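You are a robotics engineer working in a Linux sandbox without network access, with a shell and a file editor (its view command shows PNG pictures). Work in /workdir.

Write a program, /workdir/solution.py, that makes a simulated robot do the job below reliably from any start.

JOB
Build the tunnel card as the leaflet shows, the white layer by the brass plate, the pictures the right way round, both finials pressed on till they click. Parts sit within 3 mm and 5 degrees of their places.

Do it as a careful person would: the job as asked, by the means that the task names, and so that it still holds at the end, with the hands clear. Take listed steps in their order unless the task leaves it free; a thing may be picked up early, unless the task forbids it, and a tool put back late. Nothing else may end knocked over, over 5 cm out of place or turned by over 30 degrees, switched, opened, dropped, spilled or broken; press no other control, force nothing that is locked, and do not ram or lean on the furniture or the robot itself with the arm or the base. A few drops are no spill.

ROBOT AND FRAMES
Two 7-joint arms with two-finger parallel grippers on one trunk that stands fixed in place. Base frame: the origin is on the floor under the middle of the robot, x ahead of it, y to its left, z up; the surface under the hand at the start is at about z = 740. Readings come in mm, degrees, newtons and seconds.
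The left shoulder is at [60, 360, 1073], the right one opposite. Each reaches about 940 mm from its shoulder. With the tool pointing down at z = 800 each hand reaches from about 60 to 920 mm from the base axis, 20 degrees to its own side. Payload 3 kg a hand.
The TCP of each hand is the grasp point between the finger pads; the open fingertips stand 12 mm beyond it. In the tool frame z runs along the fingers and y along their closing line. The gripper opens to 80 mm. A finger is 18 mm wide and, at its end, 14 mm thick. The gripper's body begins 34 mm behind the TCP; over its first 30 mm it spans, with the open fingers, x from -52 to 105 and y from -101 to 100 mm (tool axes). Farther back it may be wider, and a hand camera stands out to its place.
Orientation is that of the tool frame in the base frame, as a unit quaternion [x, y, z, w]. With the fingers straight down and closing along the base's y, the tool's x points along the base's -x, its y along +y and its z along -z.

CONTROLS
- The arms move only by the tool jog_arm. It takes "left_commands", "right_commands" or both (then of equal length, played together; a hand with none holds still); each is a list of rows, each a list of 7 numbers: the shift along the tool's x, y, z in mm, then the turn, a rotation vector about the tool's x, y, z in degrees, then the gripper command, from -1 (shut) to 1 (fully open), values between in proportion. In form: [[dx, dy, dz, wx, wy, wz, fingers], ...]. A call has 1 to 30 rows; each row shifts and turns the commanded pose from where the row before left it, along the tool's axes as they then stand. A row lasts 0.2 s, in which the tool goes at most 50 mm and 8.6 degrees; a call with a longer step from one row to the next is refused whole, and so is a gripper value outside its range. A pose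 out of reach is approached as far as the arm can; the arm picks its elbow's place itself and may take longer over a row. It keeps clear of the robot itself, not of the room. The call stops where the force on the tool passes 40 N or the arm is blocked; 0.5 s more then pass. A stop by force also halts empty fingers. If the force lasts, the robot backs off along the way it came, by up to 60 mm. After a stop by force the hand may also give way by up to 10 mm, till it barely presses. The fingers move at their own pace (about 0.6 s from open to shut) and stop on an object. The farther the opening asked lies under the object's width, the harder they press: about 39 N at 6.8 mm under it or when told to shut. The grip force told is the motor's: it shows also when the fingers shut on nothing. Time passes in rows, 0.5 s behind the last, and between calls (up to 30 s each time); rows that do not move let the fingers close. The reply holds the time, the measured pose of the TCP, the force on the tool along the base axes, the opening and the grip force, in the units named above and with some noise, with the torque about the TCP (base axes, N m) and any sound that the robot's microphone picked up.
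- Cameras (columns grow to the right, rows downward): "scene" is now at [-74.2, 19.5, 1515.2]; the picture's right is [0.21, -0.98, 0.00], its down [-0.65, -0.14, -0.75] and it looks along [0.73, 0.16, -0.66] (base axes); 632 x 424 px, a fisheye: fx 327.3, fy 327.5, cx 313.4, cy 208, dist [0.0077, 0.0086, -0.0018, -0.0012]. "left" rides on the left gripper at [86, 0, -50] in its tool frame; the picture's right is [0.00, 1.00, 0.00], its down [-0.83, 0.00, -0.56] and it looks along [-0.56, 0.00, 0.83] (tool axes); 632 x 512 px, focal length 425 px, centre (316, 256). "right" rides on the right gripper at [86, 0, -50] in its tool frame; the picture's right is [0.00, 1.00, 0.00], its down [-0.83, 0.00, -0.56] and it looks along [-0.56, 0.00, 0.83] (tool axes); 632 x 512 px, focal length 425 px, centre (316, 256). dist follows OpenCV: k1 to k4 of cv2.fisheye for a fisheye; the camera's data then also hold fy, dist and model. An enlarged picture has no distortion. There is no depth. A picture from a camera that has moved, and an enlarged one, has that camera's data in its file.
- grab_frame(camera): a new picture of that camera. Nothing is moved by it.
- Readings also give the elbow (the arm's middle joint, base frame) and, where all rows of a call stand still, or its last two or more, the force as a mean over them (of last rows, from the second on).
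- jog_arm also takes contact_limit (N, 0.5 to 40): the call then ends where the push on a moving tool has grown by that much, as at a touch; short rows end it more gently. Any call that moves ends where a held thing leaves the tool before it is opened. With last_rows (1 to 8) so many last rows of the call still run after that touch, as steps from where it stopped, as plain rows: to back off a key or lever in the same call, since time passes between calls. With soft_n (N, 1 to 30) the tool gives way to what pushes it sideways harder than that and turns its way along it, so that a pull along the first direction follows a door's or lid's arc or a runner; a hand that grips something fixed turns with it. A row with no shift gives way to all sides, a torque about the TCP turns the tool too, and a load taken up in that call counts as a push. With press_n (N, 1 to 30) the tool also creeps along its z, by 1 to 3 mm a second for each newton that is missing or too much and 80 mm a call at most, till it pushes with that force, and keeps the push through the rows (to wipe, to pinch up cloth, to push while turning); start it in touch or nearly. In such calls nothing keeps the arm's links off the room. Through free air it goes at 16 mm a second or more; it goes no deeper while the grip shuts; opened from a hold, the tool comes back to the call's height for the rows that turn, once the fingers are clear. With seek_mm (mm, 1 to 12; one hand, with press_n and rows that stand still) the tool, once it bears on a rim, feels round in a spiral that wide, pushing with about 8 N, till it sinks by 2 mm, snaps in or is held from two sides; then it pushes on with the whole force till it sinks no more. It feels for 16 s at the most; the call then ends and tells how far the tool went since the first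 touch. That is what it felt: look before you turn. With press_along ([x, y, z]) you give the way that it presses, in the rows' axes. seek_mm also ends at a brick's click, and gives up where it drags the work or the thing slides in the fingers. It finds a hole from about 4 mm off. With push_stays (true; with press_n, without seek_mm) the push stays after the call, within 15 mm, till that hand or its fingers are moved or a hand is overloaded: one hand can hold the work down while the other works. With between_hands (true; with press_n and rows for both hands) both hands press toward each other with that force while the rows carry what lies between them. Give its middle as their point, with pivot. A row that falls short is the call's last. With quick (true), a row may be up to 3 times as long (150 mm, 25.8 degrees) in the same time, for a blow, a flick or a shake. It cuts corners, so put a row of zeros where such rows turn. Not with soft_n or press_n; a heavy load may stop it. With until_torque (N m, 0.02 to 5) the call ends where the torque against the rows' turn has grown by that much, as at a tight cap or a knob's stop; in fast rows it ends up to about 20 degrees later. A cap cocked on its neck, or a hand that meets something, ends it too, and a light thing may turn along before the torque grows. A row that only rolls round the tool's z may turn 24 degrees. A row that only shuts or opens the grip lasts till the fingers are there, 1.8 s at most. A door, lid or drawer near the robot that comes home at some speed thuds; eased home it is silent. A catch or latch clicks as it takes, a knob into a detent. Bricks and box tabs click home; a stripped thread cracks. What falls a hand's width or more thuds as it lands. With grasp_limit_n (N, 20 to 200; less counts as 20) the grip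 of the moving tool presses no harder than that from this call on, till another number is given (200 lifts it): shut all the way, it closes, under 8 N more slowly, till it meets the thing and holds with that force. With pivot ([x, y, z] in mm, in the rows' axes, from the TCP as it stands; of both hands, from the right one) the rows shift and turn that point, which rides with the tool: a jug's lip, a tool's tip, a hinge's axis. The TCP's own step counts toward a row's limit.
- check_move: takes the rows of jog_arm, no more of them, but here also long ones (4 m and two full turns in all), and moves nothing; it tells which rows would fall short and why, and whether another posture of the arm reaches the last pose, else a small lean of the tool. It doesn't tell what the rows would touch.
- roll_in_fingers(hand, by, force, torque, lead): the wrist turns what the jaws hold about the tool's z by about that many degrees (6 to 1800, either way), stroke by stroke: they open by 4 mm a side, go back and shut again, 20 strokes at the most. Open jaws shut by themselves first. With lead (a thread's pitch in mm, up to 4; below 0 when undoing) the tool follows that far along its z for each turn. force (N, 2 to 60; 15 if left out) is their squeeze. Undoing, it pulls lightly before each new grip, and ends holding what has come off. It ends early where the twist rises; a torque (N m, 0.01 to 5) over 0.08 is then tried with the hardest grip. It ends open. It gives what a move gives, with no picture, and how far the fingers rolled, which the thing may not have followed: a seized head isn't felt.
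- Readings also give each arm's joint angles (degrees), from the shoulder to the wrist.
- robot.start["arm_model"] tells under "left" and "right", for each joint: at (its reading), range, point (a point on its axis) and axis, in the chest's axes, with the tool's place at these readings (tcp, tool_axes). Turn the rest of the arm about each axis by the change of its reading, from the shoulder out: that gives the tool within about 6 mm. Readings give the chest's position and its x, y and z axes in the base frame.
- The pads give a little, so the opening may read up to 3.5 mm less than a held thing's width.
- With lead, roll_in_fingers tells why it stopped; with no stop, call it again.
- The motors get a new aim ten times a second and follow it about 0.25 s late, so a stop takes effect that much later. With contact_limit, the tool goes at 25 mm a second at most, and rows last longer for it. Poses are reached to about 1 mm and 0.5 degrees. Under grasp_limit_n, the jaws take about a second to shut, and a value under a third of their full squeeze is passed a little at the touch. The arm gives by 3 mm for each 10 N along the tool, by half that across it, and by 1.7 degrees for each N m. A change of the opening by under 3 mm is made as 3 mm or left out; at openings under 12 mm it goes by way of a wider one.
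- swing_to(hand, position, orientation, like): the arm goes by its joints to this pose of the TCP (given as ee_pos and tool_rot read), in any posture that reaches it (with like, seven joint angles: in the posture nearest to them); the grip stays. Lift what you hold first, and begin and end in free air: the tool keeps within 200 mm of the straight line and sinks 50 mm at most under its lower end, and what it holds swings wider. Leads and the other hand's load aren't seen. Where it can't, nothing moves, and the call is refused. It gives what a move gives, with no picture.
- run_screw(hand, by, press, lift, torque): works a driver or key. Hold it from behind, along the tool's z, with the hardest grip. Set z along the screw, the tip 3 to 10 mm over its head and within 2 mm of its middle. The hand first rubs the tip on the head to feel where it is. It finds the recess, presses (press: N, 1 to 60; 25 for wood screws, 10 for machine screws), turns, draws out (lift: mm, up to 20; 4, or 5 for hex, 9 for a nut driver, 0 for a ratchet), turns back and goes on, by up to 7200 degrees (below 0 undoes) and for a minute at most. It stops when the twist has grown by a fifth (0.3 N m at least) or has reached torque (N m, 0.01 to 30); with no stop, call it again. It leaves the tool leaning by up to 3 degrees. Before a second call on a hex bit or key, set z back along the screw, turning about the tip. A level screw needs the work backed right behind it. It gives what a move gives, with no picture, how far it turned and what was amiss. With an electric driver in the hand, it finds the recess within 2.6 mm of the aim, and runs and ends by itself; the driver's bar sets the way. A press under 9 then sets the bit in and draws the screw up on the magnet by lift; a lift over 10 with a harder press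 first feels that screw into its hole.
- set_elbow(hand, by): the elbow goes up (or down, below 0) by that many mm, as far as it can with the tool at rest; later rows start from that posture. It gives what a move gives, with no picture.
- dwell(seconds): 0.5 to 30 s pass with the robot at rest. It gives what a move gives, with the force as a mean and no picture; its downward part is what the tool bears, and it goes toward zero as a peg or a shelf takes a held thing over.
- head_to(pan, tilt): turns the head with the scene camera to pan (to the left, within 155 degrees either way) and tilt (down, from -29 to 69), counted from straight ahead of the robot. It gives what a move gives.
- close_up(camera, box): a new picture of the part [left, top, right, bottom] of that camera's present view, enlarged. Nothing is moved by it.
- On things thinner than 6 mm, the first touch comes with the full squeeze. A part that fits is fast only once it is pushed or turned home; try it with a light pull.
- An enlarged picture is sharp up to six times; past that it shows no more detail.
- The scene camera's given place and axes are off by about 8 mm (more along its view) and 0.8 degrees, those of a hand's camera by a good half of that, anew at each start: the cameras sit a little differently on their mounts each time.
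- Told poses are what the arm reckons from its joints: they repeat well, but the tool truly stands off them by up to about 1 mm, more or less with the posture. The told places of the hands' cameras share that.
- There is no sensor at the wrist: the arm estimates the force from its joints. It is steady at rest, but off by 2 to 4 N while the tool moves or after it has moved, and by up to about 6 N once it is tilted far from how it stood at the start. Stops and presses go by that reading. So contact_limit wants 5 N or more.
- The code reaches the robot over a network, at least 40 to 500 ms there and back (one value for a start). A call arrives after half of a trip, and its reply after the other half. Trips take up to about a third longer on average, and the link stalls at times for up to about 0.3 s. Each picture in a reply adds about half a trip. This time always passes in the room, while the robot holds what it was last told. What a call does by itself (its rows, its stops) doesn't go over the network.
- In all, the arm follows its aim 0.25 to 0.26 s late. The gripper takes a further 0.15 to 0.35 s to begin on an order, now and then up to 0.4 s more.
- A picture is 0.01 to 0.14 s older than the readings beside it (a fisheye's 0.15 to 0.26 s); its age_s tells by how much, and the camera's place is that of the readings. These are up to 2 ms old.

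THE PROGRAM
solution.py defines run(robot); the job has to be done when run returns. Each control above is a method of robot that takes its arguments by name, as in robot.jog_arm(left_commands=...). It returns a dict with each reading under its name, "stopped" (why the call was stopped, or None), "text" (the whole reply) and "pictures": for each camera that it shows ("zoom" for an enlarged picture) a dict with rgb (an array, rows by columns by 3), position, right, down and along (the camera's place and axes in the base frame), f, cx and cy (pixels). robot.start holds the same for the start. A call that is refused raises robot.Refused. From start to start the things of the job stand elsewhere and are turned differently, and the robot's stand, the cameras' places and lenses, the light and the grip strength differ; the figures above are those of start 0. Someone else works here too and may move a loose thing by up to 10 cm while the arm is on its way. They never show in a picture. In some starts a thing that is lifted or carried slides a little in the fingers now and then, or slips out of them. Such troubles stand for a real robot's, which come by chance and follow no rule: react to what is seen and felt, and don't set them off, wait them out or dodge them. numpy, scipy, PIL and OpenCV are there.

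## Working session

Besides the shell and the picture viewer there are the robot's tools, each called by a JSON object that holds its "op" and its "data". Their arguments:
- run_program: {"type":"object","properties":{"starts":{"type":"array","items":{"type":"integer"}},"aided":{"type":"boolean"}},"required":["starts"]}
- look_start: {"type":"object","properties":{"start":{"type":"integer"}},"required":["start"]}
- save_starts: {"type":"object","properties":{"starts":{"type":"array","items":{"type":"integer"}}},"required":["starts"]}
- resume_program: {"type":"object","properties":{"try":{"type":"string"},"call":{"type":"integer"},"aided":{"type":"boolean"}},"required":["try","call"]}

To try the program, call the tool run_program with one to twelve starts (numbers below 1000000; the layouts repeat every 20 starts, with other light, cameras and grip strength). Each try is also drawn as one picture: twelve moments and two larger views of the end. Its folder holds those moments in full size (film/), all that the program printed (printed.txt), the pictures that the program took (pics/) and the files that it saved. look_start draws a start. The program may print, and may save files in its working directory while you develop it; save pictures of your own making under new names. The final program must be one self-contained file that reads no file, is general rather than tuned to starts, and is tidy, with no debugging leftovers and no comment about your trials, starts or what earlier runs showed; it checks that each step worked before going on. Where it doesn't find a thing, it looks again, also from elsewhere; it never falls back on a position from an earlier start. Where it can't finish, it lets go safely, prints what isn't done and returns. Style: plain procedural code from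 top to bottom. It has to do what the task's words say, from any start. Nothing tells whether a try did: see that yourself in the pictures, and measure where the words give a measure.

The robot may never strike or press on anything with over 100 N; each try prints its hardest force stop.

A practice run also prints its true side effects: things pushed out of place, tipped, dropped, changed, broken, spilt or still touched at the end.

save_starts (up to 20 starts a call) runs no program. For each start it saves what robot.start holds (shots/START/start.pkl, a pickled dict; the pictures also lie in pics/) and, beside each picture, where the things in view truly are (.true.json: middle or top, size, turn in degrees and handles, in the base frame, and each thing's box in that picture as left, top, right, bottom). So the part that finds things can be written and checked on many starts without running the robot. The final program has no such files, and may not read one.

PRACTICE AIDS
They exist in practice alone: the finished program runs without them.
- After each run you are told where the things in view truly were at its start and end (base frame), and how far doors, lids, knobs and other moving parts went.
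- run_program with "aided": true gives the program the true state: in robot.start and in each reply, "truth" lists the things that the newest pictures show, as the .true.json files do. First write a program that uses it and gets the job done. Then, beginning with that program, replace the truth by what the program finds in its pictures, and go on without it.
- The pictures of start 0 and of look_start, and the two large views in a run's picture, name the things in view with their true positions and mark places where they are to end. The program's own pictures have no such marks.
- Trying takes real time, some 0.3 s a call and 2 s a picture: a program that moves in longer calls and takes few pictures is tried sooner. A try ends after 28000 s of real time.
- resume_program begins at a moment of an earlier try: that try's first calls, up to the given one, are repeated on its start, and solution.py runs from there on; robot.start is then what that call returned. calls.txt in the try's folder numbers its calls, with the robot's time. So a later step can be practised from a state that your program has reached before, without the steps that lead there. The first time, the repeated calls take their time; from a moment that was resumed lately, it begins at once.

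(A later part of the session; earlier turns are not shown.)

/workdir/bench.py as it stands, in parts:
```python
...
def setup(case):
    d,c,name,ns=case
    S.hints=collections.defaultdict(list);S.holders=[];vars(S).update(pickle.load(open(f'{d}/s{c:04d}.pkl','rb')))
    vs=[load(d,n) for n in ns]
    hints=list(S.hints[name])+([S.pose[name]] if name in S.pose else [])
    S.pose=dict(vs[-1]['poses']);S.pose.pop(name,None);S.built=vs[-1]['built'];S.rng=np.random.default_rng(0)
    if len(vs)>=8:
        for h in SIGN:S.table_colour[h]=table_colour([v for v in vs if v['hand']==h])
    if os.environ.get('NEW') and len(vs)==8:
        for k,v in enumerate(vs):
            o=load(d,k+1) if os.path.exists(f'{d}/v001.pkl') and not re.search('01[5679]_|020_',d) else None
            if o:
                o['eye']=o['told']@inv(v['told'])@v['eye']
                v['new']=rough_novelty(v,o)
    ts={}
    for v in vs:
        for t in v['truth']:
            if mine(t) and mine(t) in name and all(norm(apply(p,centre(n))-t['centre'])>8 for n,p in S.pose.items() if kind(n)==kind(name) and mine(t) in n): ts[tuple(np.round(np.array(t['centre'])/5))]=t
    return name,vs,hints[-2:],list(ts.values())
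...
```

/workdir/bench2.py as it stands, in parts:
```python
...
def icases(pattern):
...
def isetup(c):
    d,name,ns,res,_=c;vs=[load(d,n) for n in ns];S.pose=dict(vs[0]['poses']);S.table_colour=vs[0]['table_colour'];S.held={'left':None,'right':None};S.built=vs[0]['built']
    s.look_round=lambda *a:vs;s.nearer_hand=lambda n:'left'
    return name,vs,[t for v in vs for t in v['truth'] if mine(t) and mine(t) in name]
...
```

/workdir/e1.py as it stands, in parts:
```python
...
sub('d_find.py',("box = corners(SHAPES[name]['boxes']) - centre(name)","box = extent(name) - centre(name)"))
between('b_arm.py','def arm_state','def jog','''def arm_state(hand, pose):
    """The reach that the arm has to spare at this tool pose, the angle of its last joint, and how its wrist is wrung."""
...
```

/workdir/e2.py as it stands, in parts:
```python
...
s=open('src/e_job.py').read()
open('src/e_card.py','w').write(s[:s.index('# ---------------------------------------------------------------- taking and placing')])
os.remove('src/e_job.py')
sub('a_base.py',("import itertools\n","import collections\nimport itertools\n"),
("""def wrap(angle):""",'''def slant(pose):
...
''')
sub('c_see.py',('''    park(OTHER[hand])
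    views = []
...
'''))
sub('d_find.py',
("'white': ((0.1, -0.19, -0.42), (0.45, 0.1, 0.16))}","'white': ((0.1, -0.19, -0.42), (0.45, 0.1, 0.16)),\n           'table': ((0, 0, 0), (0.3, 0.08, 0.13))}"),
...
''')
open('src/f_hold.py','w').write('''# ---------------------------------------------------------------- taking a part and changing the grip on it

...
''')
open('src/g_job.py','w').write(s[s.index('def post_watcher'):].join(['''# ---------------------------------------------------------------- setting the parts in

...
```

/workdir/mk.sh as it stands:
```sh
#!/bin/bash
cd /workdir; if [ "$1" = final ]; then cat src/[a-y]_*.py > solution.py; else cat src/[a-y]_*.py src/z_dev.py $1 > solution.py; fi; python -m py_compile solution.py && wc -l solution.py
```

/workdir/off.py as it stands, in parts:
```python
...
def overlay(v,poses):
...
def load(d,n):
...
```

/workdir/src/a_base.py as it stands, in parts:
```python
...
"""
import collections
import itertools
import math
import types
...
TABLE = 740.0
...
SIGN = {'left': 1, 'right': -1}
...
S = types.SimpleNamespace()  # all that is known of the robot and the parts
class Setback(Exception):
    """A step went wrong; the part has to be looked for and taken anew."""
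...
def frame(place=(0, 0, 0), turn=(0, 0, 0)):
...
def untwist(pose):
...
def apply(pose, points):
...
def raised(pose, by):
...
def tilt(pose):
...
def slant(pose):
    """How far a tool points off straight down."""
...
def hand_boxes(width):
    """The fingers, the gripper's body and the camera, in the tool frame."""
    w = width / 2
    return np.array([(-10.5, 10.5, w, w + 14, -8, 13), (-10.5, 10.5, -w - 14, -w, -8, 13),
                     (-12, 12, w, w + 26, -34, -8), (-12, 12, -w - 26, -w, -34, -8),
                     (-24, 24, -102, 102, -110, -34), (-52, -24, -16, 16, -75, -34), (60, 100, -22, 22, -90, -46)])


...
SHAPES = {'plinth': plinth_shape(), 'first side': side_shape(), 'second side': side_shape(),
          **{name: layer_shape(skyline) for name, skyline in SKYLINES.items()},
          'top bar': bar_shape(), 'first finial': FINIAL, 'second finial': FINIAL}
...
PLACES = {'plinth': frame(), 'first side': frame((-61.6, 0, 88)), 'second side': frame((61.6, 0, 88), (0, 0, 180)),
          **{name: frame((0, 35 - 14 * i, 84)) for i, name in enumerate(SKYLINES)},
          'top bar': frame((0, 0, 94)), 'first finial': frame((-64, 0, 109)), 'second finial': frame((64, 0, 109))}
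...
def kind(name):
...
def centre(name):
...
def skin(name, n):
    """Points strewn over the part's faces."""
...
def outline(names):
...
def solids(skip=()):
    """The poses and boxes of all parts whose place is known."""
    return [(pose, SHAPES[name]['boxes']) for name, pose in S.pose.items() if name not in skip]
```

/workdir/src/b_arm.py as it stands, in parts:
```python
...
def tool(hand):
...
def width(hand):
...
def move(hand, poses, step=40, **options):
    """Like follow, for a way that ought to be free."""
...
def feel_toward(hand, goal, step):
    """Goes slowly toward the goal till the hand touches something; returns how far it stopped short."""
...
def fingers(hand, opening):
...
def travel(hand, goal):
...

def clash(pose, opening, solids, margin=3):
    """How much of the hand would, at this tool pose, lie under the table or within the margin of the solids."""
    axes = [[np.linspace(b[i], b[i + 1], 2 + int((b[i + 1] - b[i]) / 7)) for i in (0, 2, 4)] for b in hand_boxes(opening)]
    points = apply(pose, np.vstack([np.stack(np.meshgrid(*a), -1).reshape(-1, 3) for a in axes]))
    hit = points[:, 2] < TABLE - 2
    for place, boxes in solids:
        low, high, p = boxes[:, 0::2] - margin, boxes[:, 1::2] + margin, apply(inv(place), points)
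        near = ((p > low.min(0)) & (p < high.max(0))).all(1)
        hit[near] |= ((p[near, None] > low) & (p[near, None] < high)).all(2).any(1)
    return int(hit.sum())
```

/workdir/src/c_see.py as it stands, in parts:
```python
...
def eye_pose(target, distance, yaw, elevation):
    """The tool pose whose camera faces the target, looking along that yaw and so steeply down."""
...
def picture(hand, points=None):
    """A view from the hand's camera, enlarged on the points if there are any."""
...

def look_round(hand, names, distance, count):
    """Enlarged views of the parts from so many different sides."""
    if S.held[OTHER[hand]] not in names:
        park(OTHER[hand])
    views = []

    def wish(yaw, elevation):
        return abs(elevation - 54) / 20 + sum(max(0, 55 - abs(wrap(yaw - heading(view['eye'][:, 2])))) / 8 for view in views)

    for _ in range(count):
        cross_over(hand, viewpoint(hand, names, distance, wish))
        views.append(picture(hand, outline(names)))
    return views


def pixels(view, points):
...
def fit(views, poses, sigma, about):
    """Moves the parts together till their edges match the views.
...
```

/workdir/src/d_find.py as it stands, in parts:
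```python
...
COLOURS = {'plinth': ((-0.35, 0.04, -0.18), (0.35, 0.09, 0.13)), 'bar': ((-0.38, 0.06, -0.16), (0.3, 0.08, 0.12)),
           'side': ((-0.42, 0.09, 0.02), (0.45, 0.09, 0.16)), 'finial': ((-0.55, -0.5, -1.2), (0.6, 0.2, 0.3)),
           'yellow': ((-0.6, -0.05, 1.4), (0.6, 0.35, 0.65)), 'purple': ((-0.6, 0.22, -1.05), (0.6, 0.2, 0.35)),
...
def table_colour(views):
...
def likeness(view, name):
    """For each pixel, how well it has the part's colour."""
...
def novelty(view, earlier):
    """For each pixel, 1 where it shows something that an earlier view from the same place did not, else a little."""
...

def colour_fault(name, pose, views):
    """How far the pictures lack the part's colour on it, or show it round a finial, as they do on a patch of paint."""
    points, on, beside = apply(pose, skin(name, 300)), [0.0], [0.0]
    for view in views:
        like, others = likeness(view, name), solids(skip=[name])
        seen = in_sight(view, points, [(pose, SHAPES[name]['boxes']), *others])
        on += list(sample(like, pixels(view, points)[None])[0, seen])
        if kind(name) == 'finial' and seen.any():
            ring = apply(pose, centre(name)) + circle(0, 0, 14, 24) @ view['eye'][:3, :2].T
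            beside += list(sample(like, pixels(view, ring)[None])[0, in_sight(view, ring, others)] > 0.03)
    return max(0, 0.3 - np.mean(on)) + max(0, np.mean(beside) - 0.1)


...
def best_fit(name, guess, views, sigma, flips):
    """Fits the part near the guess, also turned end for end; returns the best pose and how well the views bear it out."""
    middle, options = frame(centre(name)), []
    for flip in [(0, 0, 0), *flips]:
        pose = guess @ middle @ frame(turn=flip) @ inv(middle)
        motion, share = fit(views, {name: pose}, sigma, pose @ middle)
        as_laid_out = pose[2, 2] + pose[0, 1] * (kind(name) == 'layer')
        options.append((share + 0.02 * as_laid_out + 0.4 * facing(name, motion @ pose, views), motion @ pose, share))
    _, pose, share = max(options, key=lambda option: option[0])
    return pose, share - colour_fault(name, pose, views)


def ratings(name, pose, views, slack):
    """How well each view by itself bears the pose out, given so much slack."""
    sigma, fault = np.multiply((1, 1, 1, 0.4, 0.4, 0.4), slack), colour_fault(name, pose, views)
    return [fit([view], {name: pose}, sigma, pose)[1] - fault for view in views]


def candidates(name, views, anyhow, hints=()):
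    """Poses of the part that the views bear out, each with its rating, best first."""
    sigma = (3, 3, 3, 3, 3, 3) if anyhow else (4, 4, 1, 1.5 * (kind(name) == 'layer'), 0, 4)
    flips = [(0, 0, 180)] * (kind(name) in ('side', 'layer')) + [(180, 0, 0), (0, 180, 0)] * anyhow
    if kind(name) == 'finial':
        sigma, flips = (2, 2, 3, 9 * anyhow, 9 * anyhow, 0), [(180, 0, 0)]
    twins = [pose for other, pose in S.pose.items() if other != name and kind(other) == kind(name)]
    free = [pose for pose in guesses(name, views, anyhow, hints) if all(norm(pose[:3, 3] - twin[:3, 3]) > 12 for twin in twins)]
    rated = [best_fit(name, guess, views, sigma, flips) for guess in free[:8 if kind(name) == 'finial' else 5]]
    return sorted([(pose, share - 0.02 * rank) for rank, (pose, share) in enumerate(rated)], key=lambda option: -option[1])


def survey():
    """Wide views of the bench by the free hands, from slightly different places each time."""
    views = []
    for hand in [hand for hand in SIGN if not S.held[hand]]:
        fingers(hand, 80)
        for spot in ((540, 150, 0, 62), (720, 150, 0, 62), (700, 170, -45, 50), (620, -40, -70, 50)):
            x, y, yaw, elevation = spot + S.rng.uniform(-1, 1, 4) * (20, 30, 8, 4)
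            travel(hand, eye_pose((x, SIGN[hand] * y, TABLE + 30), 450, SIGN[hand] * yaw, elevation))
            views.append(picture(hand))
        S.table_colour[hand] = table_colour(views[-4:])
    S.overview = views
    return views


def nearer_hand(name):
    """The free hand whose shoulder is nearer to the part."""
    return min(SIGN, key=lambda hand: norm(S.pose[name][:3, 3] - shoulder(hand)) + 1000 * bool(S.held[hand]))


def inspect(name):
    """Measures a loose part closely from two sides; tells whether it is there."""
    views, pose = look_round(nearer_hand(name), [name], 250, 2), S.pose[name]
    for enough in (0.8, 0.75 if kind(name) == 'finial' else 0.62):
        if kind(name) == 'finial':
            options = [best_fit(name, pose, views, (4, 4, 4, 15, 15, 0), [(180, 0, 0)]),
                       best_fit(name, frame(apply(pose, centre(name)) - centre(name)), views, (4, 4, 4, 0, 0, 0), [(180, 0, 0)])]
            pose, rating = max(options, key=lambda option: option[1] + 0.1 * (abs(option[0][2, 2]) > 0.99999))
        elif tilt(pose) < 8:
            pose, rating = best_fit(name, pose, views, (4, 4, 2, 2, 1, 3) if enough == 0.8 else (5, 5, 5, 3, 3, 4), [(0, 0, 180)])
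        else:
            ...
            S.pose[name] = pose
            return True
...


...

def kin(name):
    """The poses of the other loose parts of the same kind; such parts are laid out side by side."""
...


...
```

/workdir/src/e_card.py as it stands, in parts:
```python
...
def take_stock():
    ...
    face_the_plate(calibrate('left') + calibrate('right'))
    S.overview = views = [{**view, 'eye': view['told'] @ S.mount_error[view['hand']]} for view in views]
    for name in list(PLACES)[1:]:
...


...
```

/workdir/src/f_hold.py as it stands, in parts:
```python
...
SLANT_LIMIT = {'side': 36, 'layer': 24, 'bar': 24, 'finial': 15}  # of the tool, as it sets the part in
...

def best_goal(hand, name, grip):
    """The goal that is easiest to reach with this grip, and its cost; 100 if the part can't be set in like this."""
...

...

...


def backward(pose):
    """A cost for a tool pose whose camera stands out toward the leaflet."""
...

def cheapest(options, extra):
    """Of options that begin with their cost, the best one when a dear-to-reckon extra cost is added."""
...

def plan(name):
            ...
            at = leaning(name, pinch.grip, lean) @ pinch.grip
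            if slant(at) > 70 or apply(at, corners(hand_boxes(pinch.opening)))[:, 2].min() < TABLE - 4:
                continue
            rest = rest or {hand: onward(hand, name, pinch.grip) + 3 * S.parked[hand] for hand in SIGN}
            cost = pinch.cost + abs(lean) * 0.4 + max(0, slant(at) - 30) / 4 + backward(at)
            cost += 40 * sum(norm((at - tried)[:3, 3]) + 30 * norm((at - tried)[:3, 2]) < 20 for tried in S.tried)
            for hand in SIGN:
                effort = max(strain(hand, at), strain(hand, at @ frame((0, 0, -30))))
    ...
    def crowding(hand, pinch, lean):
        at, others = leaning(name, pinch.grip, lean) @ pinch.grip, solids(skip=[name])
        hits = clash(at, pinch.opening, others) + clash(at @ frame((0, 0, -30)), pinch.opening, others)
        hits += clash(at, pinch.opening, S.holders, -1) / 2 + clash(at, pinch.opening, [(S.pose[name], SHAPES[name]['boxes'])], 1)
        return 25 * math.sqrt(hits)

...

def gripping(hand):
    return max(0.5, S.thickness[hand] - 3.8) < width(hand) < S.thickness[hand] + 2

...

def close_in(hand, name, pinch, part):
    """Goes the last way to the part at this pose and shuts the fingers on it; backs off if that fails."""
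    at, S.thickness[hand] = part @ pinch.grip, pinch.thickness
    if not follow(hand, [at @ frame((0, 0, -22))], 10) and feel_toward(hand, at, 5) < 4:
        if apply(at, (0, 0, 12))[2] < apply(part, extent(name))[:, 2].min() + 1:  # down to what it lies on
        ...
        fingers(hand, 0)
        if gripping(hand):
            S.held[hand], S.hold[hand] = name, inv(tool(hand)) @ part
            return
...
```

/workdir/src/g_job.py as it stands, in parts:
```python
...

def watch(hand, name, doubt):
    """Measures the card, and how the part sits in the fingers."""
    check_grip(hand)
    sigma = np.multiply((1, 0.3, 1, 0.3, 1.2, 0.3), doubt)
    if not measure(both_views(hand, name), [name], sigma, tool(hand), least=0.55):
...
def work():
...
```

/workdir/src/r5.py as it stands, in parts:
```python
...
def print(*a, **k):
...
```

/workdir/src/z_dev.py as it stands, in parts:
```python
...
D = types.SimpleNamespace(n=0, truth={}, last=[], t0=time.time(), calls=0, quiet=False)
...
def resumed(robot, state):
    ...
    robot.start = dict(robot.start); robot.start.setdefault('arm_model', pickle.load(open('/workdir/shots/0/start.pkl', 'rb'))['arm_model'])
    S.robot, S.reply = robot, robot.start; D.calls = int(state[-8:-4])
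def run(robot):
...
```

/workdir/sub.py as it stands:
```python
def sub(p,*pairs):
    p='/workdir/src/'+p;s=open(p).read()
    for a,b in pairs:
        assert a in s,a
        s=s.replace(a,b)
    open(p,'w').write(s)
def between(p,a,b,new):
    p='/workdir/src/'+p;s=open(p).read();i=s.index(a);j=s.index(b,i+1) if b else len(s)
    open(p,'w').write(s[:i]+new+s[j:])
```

View /workdir/v/m.png

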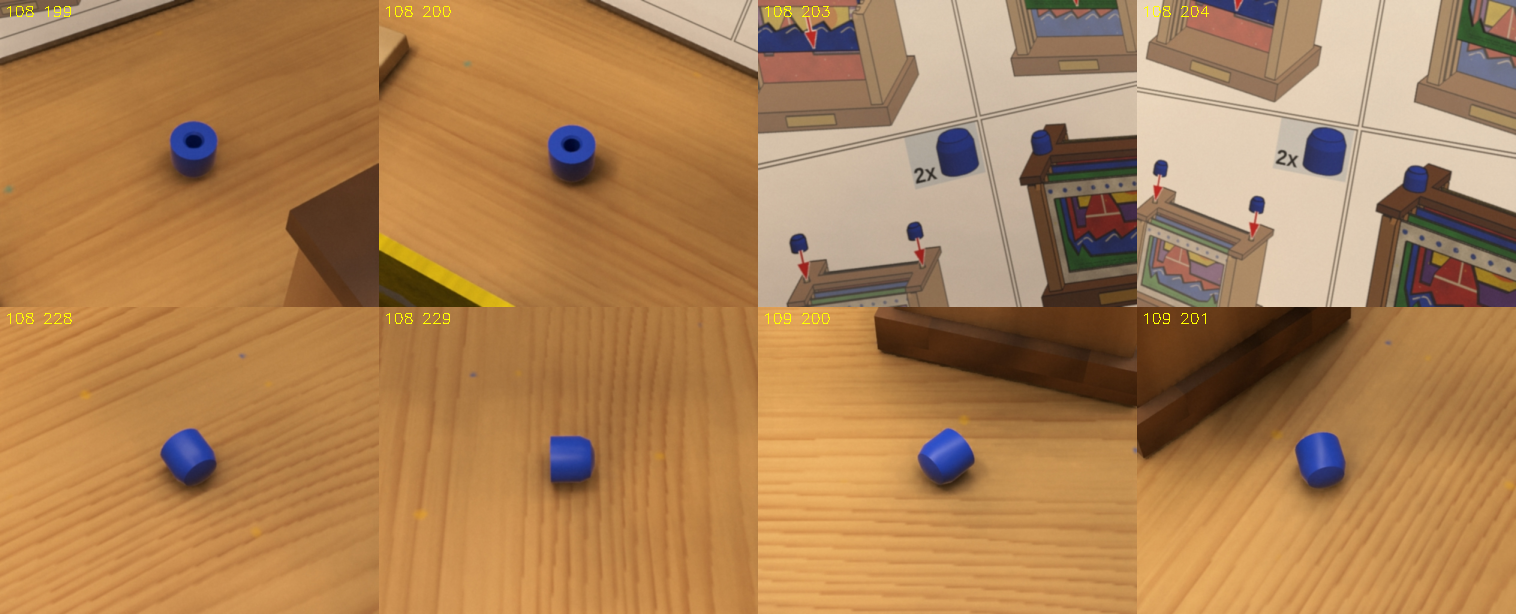

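```bash
cd /workdir; python - <<'E'
from sub import *
sub('a_base.py',("""(60, 100, -22, 22, -90, -46)])""","""(60, 100, -22, 22, -90, -46),
                     (-45, 45, -45, 45, -250, -110)])"""),
('''"""The fingers, the gripper's body and the camera, in the tool frame."""''','''"""The fingers, the gripper's body, the camera and the wrist, in the tool frame."""'''),
('''    return [(pose, SHAPES[name]['boxes']) for name, pose in S.pose.items() if name not in skip]
''','''    return [(pose, SHAPES[name]['boxes']) for name, pose in S.pose.items() if name not in skip]


def within(points, solids, margin):
    """Which of the points lie within the margin of the solids."""
    hit = np.zeros(len(points), bool)
    for place, boxes in solids:
        low, high, p = boxes[:, 0::2] - margin, boxes[:, 1::2] + margin, apply(inv(place), points)
        near = ((p > low.min(0)) & (p < high.max(0))).all(1)
        hit[near] |= ((p[near, None] > low) & (p[near, None] < high)).all(2).any(1)
    return hit
'''))
between('b_arm.py',"def clash(",None,'''@functools.cache
def hand_points(opening):
    """Points that fill the hand and the way that its fingers sweep as they shut."""
    boxes = np.vstack([hand_boxes(opening), hand_boxes(0)[:2]])
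    axes = [[np.linspace(b[i], b[i + 1], 2 + int((b[i + 1] - b[i]) / (7 if b[5] > -100 else 15))) for i in (0, 2, 4)] for b in boxes]
    return np.vstack([np.stack(np.meshgrid(*a), -1).reshape(-1, 3) for a in axes])


def clash(pose, opening, solids, margin=3):
    """How much of the hand would, at this tool pose, lie under the table or within the margin of the solids."""
    points = apply(pose, hand_points(opening))
    return int((within(points, solids, margin) | (points[:, 2] < TABLE - 2)).sum())


''')
sub('b_arm.py',('''    """Points that fill the hand and the way that its fingers sweep as they shut."""
    boxes = np.vstack([hand_boxes(opening), hand_boxes(0)[:2]])
    axes = [[np.linspace(b[i], b[i + 1], 2 + int((b[i + 1] - b[i]) / (7 if b[5] > -100 else 15))) for i in (0, 2, 4)] for b in boxes]
''','''    """Points that fill the hand; at an opening of 0, the fingers alone."""
    axes = [[np.linspace(b[i], b[i + 1], 2 + int((b[i + 1] - b[i]) / (7 if b[5] > -100 else 15))) for i in (0, 2, 4)]
            for b in hand_boxes(opening)[:None if opening else 4]]
'''))
sub('a_base.py',("import collections\n","import collections\nimport functools\n"))
sub('d_find.py',("""'finial': ((-0.55, -0.5, -1.2), (0.6, 0.2, 0.3))""","""'finial': ((-0.55, -0.52, -1.3), (0.6, 0.2, 0.33))"""),
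('''def colour_fault(name, pose, views):
    """How far the pictures lack the part's colour on it, or show it round a finial, as they do on a patch of paint."""
    points, on, beside = apply(pose, skin(name, 300)), [0.0], [0.0]
    for view in views:
        like, others = likeness(view, name), solids(skip=[name])
''','''def doubt(name, pose, views):
    """What speaks against a pose: the part's colour is not there, it spreads round a finial as paint does, or the part floats."""
    points, others, on, beside = apply(pose, skin(name, 300)), solids(skip=[name]), [0.0], [0.0]
    floats = name not in S.held.values() and points[:, 2].min() > TABLE + 35 and not within(points, others, 12).any()
    for view in views:
        like = likeness(view, name)
'''),
("max(0, np.mean(beside) - 0.1)\n","max(0, np.mean(beside) - 0.1) + 0.3 * floats\n"),
("share - colour_fault(name, pose, views)","share - doubt(name, pose, views)"),
("""    sigma, fault = np.multiply((1, 1, 1, 0.4, 0.4, 0.4), slack), colour_fault(name, pose, views)
    return [fit([view], {name: pose}, sigma, pose)[1] - fault for view in views]""",
"""    sigma, against = np.multiply((1, 1, 1, 0.4, 0.4, 0.4), slack), doubt(name, pose, views)
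    return [fit([view], {name: pose}, sigma, pose)[1] - against for view in views]"""))
sub('g_job.py',("def watch(hand, name, doubt):","def watch(hand, name, slack):"),("(1, 0.3, 1, 0.3, 1.2, 0.3), doubt)","(1, 0.3, 1, 0.3, 1.2, 0.3), slack)"))
between('d_find.py',"def survey(","def nearer_hand",'''def survey(earlier=()):
    """Wide views of the bench by both hands: from fresh places, or from those of an earlier survey, to see what is new."""
    views, spots = [], ((540, 150, 0, 62), (720, 150, 0, 62), (700, 170, -45, 50), (620, -40, -70, 50))
    for (hand, spot), before in itertools.zip_longest(itertools.product(SIGN, spots), earlier):
        if S.held[hand]:
            continue
        x, y, yaw, elevation = spot + S.rng.uniform(-1, 1, 4) * (20, 30, 8, 4)
        fresh = eye_pose((x, SIGN[hand] * y, TABLE + 30), 450, SIGN[hand] * yaw, elevation)
        if S.grip[hand] < 1:
            fingers(hand, 80)
        travel(hand, before['hands'][0][0] if before else fresh)
        views.append(picture(hand))
        if before:
            views[-1]['new'] = novelty(views[-1], before)
        S.table_colour[hand] = table_colour([view for view in views if view['hand'] == hand])
    S.overview = views
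    return views


''')
between('d_find.py',"def inspect(","def kin(",'''def fit_finial(name, pose, views):
    """A finial's outline tells little of its axis, so it is fitted standing, as guessed, and lying in four directions."""
    middle, back, flips = frame(apply(pose, centre(name))), frame(-centre(name)), [(180, 0, 0)]
    standing = best_fit(name, middle @ back, views, (4, 4, 4, 0, 0, 0), flips)
    if standing[1] > 0.8:
        return standing
    lying = [middle @ frame(turn=(0, 0, yaw)) @ frame(turn=(0, 90, 0)) @ back for yaw in (0, 45, 90, 135)]
    return max([standing, *(best_fit(name, guess, views, (4, 4, 4, 15, 15, 0), flips) for guess in [pose, *lying])],
               key=lambda option: option[1])


def inspect(name):
    """Measures a loose part closely from two sides; tells whether it is there."""
    views, pose = look_round(nearer_hand(name), [name], 250, 2), S.pose[name]
    has_look_alikes = name == 'white layer' or kind(name) == 'finial'
    for enough in (0.8, 0.76 if has_look_alikes else 0.62):
        if kind(name) == 'finial':
            pose, rating = fit_finial(name, pose, views)
        elif tilt(pose) < 8:
            pose, rating = best_fit(name, pose, views, (4, 4, 2, 2, 1, 3) if enough == 0.8 else (5, 5, 5, 3, 3, 4), [(0, 0, 180)])
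        else:
            pose, rating = best_fit(name, pose, views, (4, 4, 4, 4, 4, 4), [(0, 0, 180), (180, 0, 0), (0, 180, 0)])
        if max(rating, min(ratings(name, pose, views, 0.5))) > enough:
            S.pose[name] = pose
            return True
    return False


def confirm(name, options):
    """Inspects the best few of these poses till the part is found in one."""
    tried = []
    for pose, rating in sorted(options, key=lambda option: -option[1]):
        if rating > 0.55 and len(tried) < 3 and all(norm(untwist(inv(pose) @ other)) > 12 for other in tried):
            tried.append(pose)
            S.pose[name] = pose
            if inspect(name):
                return True
            del S.pose[name]
    return False


def locate(name):
    """Makes sure where a loose part is; if it is not where it was, searches the bench, then the likeliest spots from nearer."""
    if name in S.pose and inspect(name):
        return
    if name in S.pose:
        S.hints[name].append(S.pose.pop(name))
    hints = S.hints[name][-2:]
    views = survey(S.first_survey if hints and S.setbacks % 3 < 2 else ())
    options = candidates(name, views, False, hints + kin(name)) + candidates(name, views, True, hints)
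    if confirm(name, options):
        return
    for spot in [pose for pose, _ in sorted(options, key=lambda option: -option[1])[:1]] + hints[:1]:
        S.pose[name] = raised(spot, min(0, TABLE + 60 - apply(spot, centre(name))[2]))
        nearer = look_round(nearer_hand(name), [name], 300, 3, enlarged=False)
        if confirm(name, candidates(name, nearer, True, [S.pose.pop(name)])):
            return
    raise Setback(f'the {name} was not found')


''')
sub('c_see.py',('''def look_round(hand, names, distance, count):
    """Enlarged views of the parts from so many different sides."""''','''def look_round(hand, names, distance, count, enlarged=True):
    """Views of the parts from so many different sides."""'''),("views.append(picture(hand, outline(names)))","views.append(picture(hand, outline(names) if enlarged else None))"))
sub('e_card.py',("""    S.overview = views = [""","""    S.overview = S.first_survey = views = ["""))
s=open('bench2.py').read().replace("s.look_round=lambda *a:vs","s.look_round=lambda *a,**k:vs");open('bench2.py','w').write(s)
s=open('bench.py').read().replace("    S.hints=collections","    S.held={'left':None,'right':None};S.hints=collections").replace("    vs=[load(d,n) for n in ns]\n","    vs=[load(d,n) for n in ns];S.held={'left':None,'right':None}\n");open('bench.py','w').write(s)
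E
./mk.sh final; export OMP_NUM_THREADS=1 OPENBLAS_NUM_THREADS=1; (timeout 570 python bench2.py '0[12][81]*' 0 fin > v/b0.txt 2>&1 & timeout 570 python bench2.py '0[12][81]*' 1 fin > v/b1.txt 2>&1; wait); cat v/b0.txt v/b1.txt | sort -n > v/b.txt; for k in TP TN FP FN; do grep -c " $k " v/b.txt; done; grep -vE ' TP | TN ' v/b.txt; grep ' TP ' v/b.txt | awk '{for(i=1;i<=NF;i++) if($i=="on") print $1,$3,$(i-1)}' | sort -k3,3g | head -12 | tr '\n' ';'; echo; grep ' TN ' v/b.txt | awk '{for(i=1;i<=NF;i++) if($i=="on") print $1,$3,$(i-1)}' | sort -k3,3gr | head -12 | tr '\n' ';'
```

```text
1479 solution.py
38
28
0
1
24 018_start101 second fi [168, 169] FN 0.75 on 0.63 be 0.03 e0 [2. 0.] [ 3. 79.]
256 first 0.76;138 first 0.80;140 first 0.81;142 first 0.81;259 first 0.81;137 first 0.82;334 second 0.83;139 first 0.84;257 first 0.84;258 first 0.84;180 first 0.86;304 first 0.86;
78 second 0.74;79 second 0.70;179 first 0.69;75 second 0.69;147 first 0.63;174 first 0.63;178 first 0.63;76 second 0.63;81 second 0.54;77 second 0.53;80 second 0.52;41 first 0.51;
```

```bash
cd /workdir; cat > t26.py <<'E'
from bench2 import *
C=icases('0[12][81]*');ims=[]
for i in (24,256,180,78):
    name,vs,ts=isetup(C[i]);pose=S.pose[name];middle, back, flips = frame(apply(pose, centre(name))), frame(-centre(name)), [(180, 0, 0)]
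    st=best_fit(name, middle @ back, vs, (4, 4, 4, 0, 0, 0), flips);b=fit_finial(name,pose,vs);print(i,ts[0]['centre'],ts[0]['tilt'],st[1],tilt(st[0]),b[1],tilt(b[0]),doubt(name,st[0],vs))
    for p in (st[0],b[0]):
        for v in vs:
            uv=pixels(v,apply(p,[centre(name)]))[0].astype(int);im=np.pad(overlay(v,{name:p}),((100,100),(100,100),(0,0)))[uv[1]:uv[1]+200,uv[0]:uv[0]+200]
            ims.append(cv2.resize(im[::-1,::-1],(300,300)))
cv2.imwrite('v/m.png',np.vstack([np.hstack(ims[i:i+4]) for i in range(0,16,4)]))
E
python t26.py
```

```text
24 [731.0, -2.0, 862.0] 0 0.6666666666666666 0.0 0.7291666666666666 78.78851579624626 0.0
256 [712.0, -274.0, 756.0] 0 0.7411930992137838 180.0 0.7605633802816901 178.2644153695447 0.005285774025652723
180 [516.0, 98.0, 748.0] 90 0.4827586206896552 0.0 0.8620689655172413 90.87179704691708 0.0
78 [668.0, 26.0, 862.0] 0 0.5244306418219462 180.0 0.6714285714285715 55.717574298456455 0.1857142857142857
```

View /workdir/v/m.png

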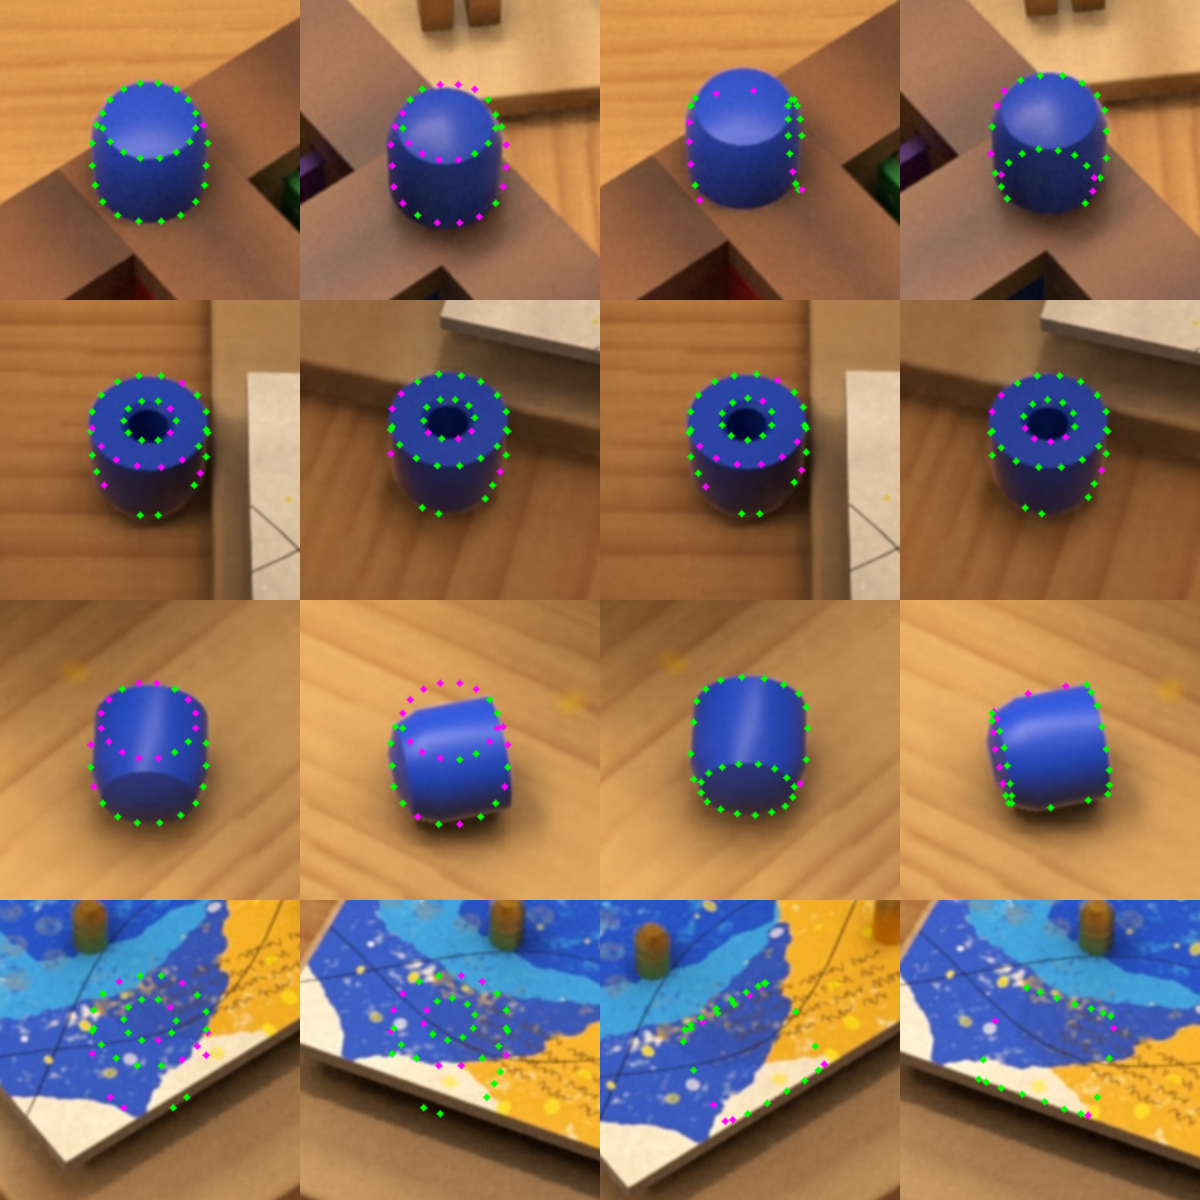

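```bash
cd /workdir; python - <<'E'
from sub import *
between('d_find.py',"def fit_finial(","def confirm(",'''def close_fits(name, pose, views):
    """Fits of a loose part to close views, the likeliest first, each with its rating."""
    all_flips = [(0, 0, 180), (180, 0, 0), (0, 180, 0)]
    if kind(name) == 'finial':  # its outline tells little of its axis
        middle, back = frame(apply(pose, centre(name))), frame(-centre(name))
        lying = [middle @ frame(turn=(0, 0, yaw)) @ frame(turn=(0, 90, 0)) @ back for yaw in (0, 45, 90, 135)]
        starts = [(middle @ back, (4, 4, 4, 0, 0, 0))] + [(guess, (4, 4, 4, 15, 15, 0)) for guess in [pose, *lying]]
    elif tilt(pose) < 8:
        starts = [(pose, (4, 4, 2, 2, 1, 3)), (pose, (6, 6, 6, 4, 4, 4))]
    else:
        starts = [(pose, (3, 3, 3, 3, 3, 3)), (pose, (6, 6, 6, 5, 5, 5))]
    flips = all_flips[1:2] if kind(name) == 'finial' else all_flips[:1 if tilt(pose) < 8 else 3]
    for guess, sigma in starts:
        found, rating = best_fit(name, guess, views, sigma, flips)
        yield found, max(rating, min(ratings(name, found, views, 0.7)))


def inspect(name):
    """Measures a loose part closely from two sides; tells whether it is there."""
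    views, best = look_round(nearer_hand(name), [name], 250, 2), 0.76 if kind(name) == 'finial' or 'white' in name else 0.62
    found = False
    for pose, rating in close_fits(name, S.pose[name], views):
        if rating > best:
            S.pose[name], best, found = pose, rating, True
        if best > 0.8:
            break
    return found


''')
sub('f_hold.py',
("""            if slant(at) > 70 or apply""","""            if slant(at) > 100 or apply"""),
("""            cost = pinch.cost + abs(lean) * 0.4 + max(0, slant(at) - 30) / 4 + backward(at)
            cost += 40 * sum(norm((at - tried)[:3, 3]) + 30 * norm((at - tried)[:3, 2]) < 20 for tried in S.tried)
""","""            cost = pinch.cost + abs(lean) * 0.9 + max(0, slant(at) + 5 - SLANT_LIMIT[kind(name)]) * 0.6 + backward(at)
            cost += sum(40 * alike(at, tried) for tried in S.tried)
"""),
("""def cheapest(""",'''def alike(a, b):
    """From 1 for two tool poses that pinch the same spot in the same way down to 0 for quite different ones."""
    return max(0, 1 - norm((a - b)[:3, 3]) / 80 - norm((a - b)[:3, 2]) - norm(np.cross(a[:3, 1], b[:3, 1])))


def cheapest('''),
("""        hits = clash(at, pinch.opening, others) + clash(at @ frame((0, 0, -30)), pinch.opening, others)
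""","""        hits = clash(at, pinch.opening, others) + clash(at @ frame((0, 0, -30)), pinch.opening, others)
        hits += int(within(apply(at, between_jaws(pinch)), others, 2).sum())
"""),
("""def best_goal(""",'''def between_jaws(pinch):
    """Points in the room that the fingers sweep as they shut."""
    return list(itertools.product((-9, 0, 9), np.linspace(-0.5, 0.5, 9) * pinch.opening, (-10, -3, 4, 11)))


def best_goal('''),
("""def gripping(hand):
    return max(0.5, S.thickness[hand] - 3.8) < width(hand) < S.thickness[hand] + 2""",
"""def gripping(hand, slack=0):
    return max(0.5, S.thickness[hand] - 3.8) < width(hand) < S.thickness[hand] + 2 + slack"""),
("def close_in(hand, name, pinch, part):","def close_in(hand, name, pinch, part, lean=0):"),
("feel_toward(hand, at, 5) < 4:","feel_toward(hand, at, 5) < (7 if kind(name) == 'finial' else 4):"),
("""        if gripping(hand):
            S.held""","""        if gripping(hand, abs(lean) / 6):
            S.held"""),
("""    close_in(hand, name, pinch, part)
    move(hand, [frame(25 * (part[:3, 2] if tilt(part) < 8 else Z)) @ tool(hand)], 8)
""","""    close_in(hand, name, pinch, part, lean)
    move(hand, [frame(25 * part[:3, 2] if tilt(part) < 8 else (25 + 1.5 * abs(lean)) * Z) @ tool(hand)], 8)
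"""))
sub('b_arm.py',('''    """Points that fill the hand; at an opening of 0, the fingers alone."""''','''    """Points that fill the hand."""'''),("hand_boxes(opening)[:None if opening else 4]]","hand_boxes(opening)]"))
E
./mk.sh final; export OMP_NUM_THREADS=1 OPENBLAS_NUM_THREADS=1; (timeout 570 python bench2.py '0[12][81]*' 0 . > v/b0.txt 2>&1 & timeout 570 python bench2.py '0[12][81]*' 1 . > v/b1.txt 2>&1; wait); cat v/b0.txt v/b1.txt | sort -n > v/b.txt; for k in TP TN FP FN; do grep -c " $k " v/b.txt; done; grep -vE ' TP | TN ' v/b.txt;  grep ' TN ' v/b.txt | awk '{for(i=1;i<=NF;i++) if($i=="on") print $1,$3,$(i-1)}' | sort -k3,3gr | head -12 | tr '\n' ';'
```

```text
1491 solution.py
117
95
3
0
169 021_start109 white lay [173, 174] FP 0.77 on 0.20 be 0.20 e0 [558.  21.] [564.  32.]
271 021_start113 purple la [84, 85] FP 0.51 on 0.10 be 0.04 e0 [18. 34.] [24. 50.]
277 021_start113 purple la [115, 116] FP 0.69 on 0.10 be 0.13 e0 [47. 40.] [51. 41.]
225 white 0.76;79 second 0.70;179 first 0.69;250 white 0.69;251 white 0.68;220 white 0.67;328 white 0.67;78 second 0.67;75 second 0.66;327 white 0.65;252 white 0.64;326 white 0.64;
```

```bash
cd /workdir; grep ' TP ' v/b.txt | awk '{for(i=1;i<=NF;i++) if($i=="on") print $3,$4,$(i-1),$(i+1)}' | sort -k4,4g | head -12 | tr '\n' ';'
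python - <<'E'
from sub import *
sub('d_find.py',("    return max(0, 0.3 - np.mean(on))","    return 2 * max(0, 0.27 - np.mean(on))"),
("    if name in S.pose and inspect(name):","    if name in S.pose and len(S.tried) != 3 and inspect(name):"))
sub('z_dev.py',("    S.robot, S.reply = robot, robot.start; D.calls","""    if not hasattr(S, 'first_survey'):
        S.first_survey = [pickle.load(open(os.path.dirname(state) + f'/v{n:03d}.pkl', 'rb')) for n in range(1, 9)]
        for v in S.first_survey: v['image'] = cv2.imdecode(v['image'], 1)[:, :, ::-1].astype(np.float32); v['eye'] = v['told'] @ S.mount_error[v['hand']]
    S.robot, S.reply = robot, robot.start; D.calls"""),
("def candidates(name, views, anyhow, hints=()):\n","""def candidates(name, views, anyhow, hints=()):
    for v in views:
        if 'new' in v and not os.path.exists(f"n{v['n']:03d}.png"): cv2.imwrite(f"n{v['n']:03d}.png", (v['new'] * 255).astype(np.uint8))
"""))
E
cat > rs.sh <<'E'
#!/bin/bash
# rs.sh run call [more python]: resume at a saved state, finish that part only
cd /workdir; cat > src/r7.py <<P
PATIENCE = ${PAT:-5}
def _run(robot):
    resumed(robot, '/workdir/runs/$1/s$(printf %04d $2).pkl')
    names = list(PLACES); todo = ${TODO:-None} or next(n for n in names if n not in S.built and n not in getattr(S, 'skipped', []))
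    for n in names:
        if n not in S.built and n != todo: del PLACES[n]
    ${3:-pass}
    work()
P
./mk.sh src/r7.py
E
chmod +x rs.sh; ls runs/021_start111/s*.pkl | xargs -n1 basename | tr '\n' ' '; ./rs.sh 021_start111 109
```

```text
first fin 0.81 0.27;white lay 0.88 0.27;first fin 0.80 0.28;first fin 0.81 0.28;first fin 0.82 0.28;first fin 0.84 0.28;first fin 0.74 0.29;first fin 0.84 0.29;first fin 0.84 0.29;first fin 0.93 0.29;first fin 0.81 0.30;white lay 0.92 0.31;s0038.pkl s0065.pkl s0092.pkl s0109.pkl s0146.pkl s0152.pkl s0164.pkl s0177.pkl s0209.pkl s0236.pkl s0263.pkl s0276.pkl s0288.pkl s0294.pkl s0306.pkl s0319.pkl s0334.pkl s0373.pkl s0380.pkl s0411.pkl s0457.pkl s0473.pkl s0509.pkl s0516.pkl 1612 solution.py
```

{"op": "resume_program", "data": {"try": "021_start111", "call": 109, "aided": true}}

```text
start 111: the program ran to its end; ended at 514 s after 96 calls; force stops 0; side effects: none; picture: runs/023_start111/film.png
truly, at the start (base frame, mm): tunnel card plinth middle [537.0, 61.0, 750.0], turned 80.0 degrees; yellow sky layer middle [620.0, 259.0, 791.0], turned -84.0 degrees; purple cliff layer middle [745.0, 272.0, 791.0], turned -84.0 degrees; red boat layer middle [536.0, 250.0, 791.0], turned -84.0 degrees; blue wave layer middle [661.0, 263.0, 791.0], turned -84.0 degrees; green dune layer middle [579.0, 255.0, 791.0], turned -84.0 degrees; white window layer middle [701.0, 268.0, 791.0], turned -84.0 degrees; grooved side middle [688.0, -99.0, 806.0], turned -90.0 degrees; grooved side middle [688.0, -179.0, 806.0], turned -90.0 degrees; top bar middle [542.0, -138.0, 760.0], turned -90.0 degrees; blue finial middle [600.0, -114.0, 756.0], turned -90.0 degrees; blue finial middle [600.0, -162.0, 756.0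], turned -90.0 degrees; layer stand middle [641.0, 261.0, 751.0], turned -84.0 degrees; frame rest middle [620.0, -139.0, 750.0], turned -90.0 degrees; number eight card middle [644.0, -303.0, 762.0], turned -90.0 degrees; number five card middle [558.0, -303.0, 762.0], turned -90.0 degrees
truly, at the end (base frame, mm): tunnel card plinth middle [537.0, 61.0, 750.0], turned 80.0 degrees; yellow sky layer middle [502.0, 67.0, 802.0], turned 79.0 degrees; purple cliff layer middle [734.0, 255.0, 791.0], turned -92.0 degrees; red boat layer middle [521.0, 260.0, 791.0], turned -92.0 degrees; blue wave layer middle [650.0, 256.0, 791.0], turned -92.0 degrees; green dune layer middle [566.0, 259.0, 791.0], turned -92.0 degrees; white window layer middle [691.0, 255.0, 791.0], turned -92.0 degrees; grooved side middle [525.0, 1.0, 805.0], turned 80.0 degrees; grooved side middle [548.0, 121.0, 805.0], turned -100.0 degrees; top bar middle [542.0, -138.0, 760.0], turned -90.0 degrees; blue finial middle [600.0, -115.0, 756.0], turned -90.0 degrees; number nine card middle [558.0, -415.0, 762.0], turned -90.0 degrees; number three card middle [644.0, -415.0, 762.0], turned -90.0 degrees; number five card middle [558.0, -303.0, 762.0], turned -90.0 degrees; card rest middle [650.0, -359.0, 748.0], turned -90.0 degrees; wish tag middle [712.0, -404.0, 758.0], turned -90.0 degrees
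Setback: the fingers did not get hold of the yellow layer c 146
Not done: [] c 205
end t 513.8 real 520 calls 205
```

```bash
cd /workdir; python vw.py 023_start111:109:190 | cut -c1-160; awk '$2>=140 && $2<=170' runs/023_start111/jog.txt | sed 's/  */ /g' | cut -c1-150 | grep -v ' 3[0-9] \[\| 2[0-9] \[' | head -24; cd runs/023_start111; python - <<'E'
import cv2,glob,pickle,numpy as np
ims=[]
for f in sorted(glob.glob('n0*.png'))[:8]:
    im=cv2.imdecode(pickle.load(open('v'+f[1:4]+'.pkl','rb'))['image'],1);m=cv2.imread(f)/255.
    ims.append(cv2.resize((im*m).astype(np.uint8)[::-1,::-1],None,fx=.6,fy=.6,interpolation=cv2.INTER_AREA))
cv2.imwrite('../../v/m.png',np.vstack([np.hstack(ims[:4]),np.hstack(ims[4:])]))
E
```

```text
== 023_start111
v[1, 2] yel 0.46 vs [28.8 -7.5 -6.5] tilt 5/32 yaw 96/-84 False
cand F 3 | 0.19 vs [-18.2 -74.8 -6.4] tilt 1/32 yaw -93/-84 | 0.14 vs [-21.5 -60.9 -6.4] tilt 0/32 yaw 93/-84 | 0.13 vs [-25.2 31.7 -5.9] tilt 4/32 yaw -86/-84
cand T 3 | 0.72 vs [-3. 0.5 2.] tilt 34/32 yaw -84/-84 | 0.33 vs [-2.6 -53.2 9.9] tilt 48/32 yaw -101/-84 | 0.16 vs [19.7 36.4 -42.7] tilt 76/32 yaw -85/-84
v[11, 12] yel 0.82 vs [-0.1 0.5 0.4] tilt 32/32 yaw -84/-84  True
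take (yellow layer) c 138
 (left ([1.3 0. -3.2 -0. -165. -0.] 3 30 2.50) 28)
v[13] yel 0.95 vs [-0.6 0.4 0.5] tilt 32/32 yaw -84/-84
Setback: the fingers did not get hold of the yellow layer
v[14, 15, 16] sec 0.95 vs [-0.9 0.6 0.3] tilt 0/0 yaw -100/-100
v[14, 15, 16] fir 0.94 vs [0.2 -0.5 0.3] tilt 0/0 yaw 80/79
v[17, 18] yel 0.89 vs [-0.9 0.2 0.7] tilt 27/27 yaw -83/-83  True
take (yellow layer) c 156
 (left ([-60.2 0. -61. 155.9 0. 90.] 3 19 5.00) -12)
v[19] yel 0.97 vs [0.3 0.2 1.3] tilt 27/27 yaw -83/-83
study (left yellow layer) c 163
v[20, 21, 22] yel 0.67 vs [-0.1 0.3 -2.2] tilt 59/60 yaw -121/-120
hand_over (left yellow layer) c 169
v[23] yel 0.97 vs [0.1 -0.5 0.2] tilt 32/32 yaw -95/-95
v[24] yel 0.89 vs [0.2 -0.3 0.3] tilt 32/32 yaw -95/-95
put (right yellow layer) c 181
v[25, 26] yel 0.95 vs [-0.8 -0.4 1.5] tilt 1/0 yaw 80/80
v[27, 28] yel 0.94 vs [0. -0.4 0.7] tilt 0/0 yaw 80/80
v[29, 30] yel 0.91 vs [-0.4 0.1 0.8] tilt 0/0 yaw 79/79
v[31, 32] yel 0.99 vs [-0.7 -0.2 1.1] tilt 0/0 yaw 79/79
left 142 3 [ 579.8 247.6 852.2 -106. -135.5 -18. ] [ 5. 19. 9. 128. -29. 37. -39.] 269 [-0.7 -1.9 0.4] 29.6 None
left 143 6 [ 580.3 252.4 831.5 -106. -135.4 -18. ] [ 5. 22. 8. 128. -30. 35. -37.] 268 [-0.8 -1. 1.3] 29.6 None
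left 144 4 [ 580.5 252.1 833.1 -106.7 -135.1 -18.4] [ 5. 22. 8. 128. -31. 35. -38.] 269 [-1.3 -1.4 4.3] 11.6 None
left 145 4 [ 580. 251.8 830.8 -105.9 -135.4 -17.7] [ 5. 22. 8. 128. -30. 35. -38.] 267 [ 0.6 -1.4 1.6] 30.3 None
left 146 5 [ 578.7 242.7 875.4 -106.5 -135.8 -17.4] [ 4. 16. 11. 129. -26. 40. -41.] 269 [-0.2 -0.6 2. ] 30.3 None
left 147 12 [ 436.1 88.7 1006.6 26.7 176.1 0.2] [ 14. -11. 22. 141. 4. 48. 16.] 324 [ 0.3 -0.4 -0.5] 30.3 None
left 149 12 [ 510. 157.8 1006.9 111.8 139.5 -1.8] [ 13. -5. 10. 135. 3. 49. -56.] 294 [-0.4 -0.9 2.1] 30.3 None
left 155 12 [ 582.8 277. 962.8 -80.4 -151. -7.4] [ 3. 8. 8. 124. -10. 55. -38.] 241 [-0.8 0.6 -0.8] 30.3 None
left 157 4 [ 582.8 277. 962.8 -80.4 -151. -7.4] [ 3. 8. 8. 124. -10. 55. -38.] 241 [-0.9 0.7 -1. ] 19.4 None
left 160 3 [ 600.6 334.8 795.2 84.2 -109.5 67. ] [-16. 35. 4. 120. 71. 60. 5.] 248 [-0.8 0.6 0. ] 19.4 None
left 161 6 [ 604. 316. 782.8 83.4 -109.9 67.3] [-15. 37. 5. 119. 73. 59. 4.] 244 [ 0.8 -0.6 0.4] 19.4 None
left 162 4 [ 604.7 316.6 783.6 83.7 -109.4 68.2] [-15. 37. 6. 119. 73. 59. 4.] 245 [2.6 0. 3.4] 3.1 None
left 163 7 [ 604.5 316.1 825.6 83.1 -109.9 67.7] [-15. 31. 5. 121. 71. 60. 7.] 256 [0.9 0.4 0.1] 1.7 None
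left 164 16 [490.7 -1.1 989.7 -89.8 155.9 0. ] [ 18. 8. 23. 121. -4. 51. 103.] 229 [ 1.1 -0.9 -0.3] 1.7 None
right 166 15 [ 433.6 -289.9 1135.9 -105.3 119. 24. ] [ 6. -35. -5. 145. 24. 68. -91.] 353 [ 2. -0.8 -1.9] 79.9 None
right 168 12 [ 238.6 -140.4 1222.7 -33.5 163. 3.7] [ -3. -74. 29. 144. 31. 92. -9.] 352 [ 0.9 0.1 -0.9] 79.9 None
right 170 17 [ 518. -501.3 1038.4 -0.4 -179.9 -0.2] [-38. -10. 21. 134. 4. 55. -20.] 291 [ 0. -0.6 0.2] 79.9 None
```

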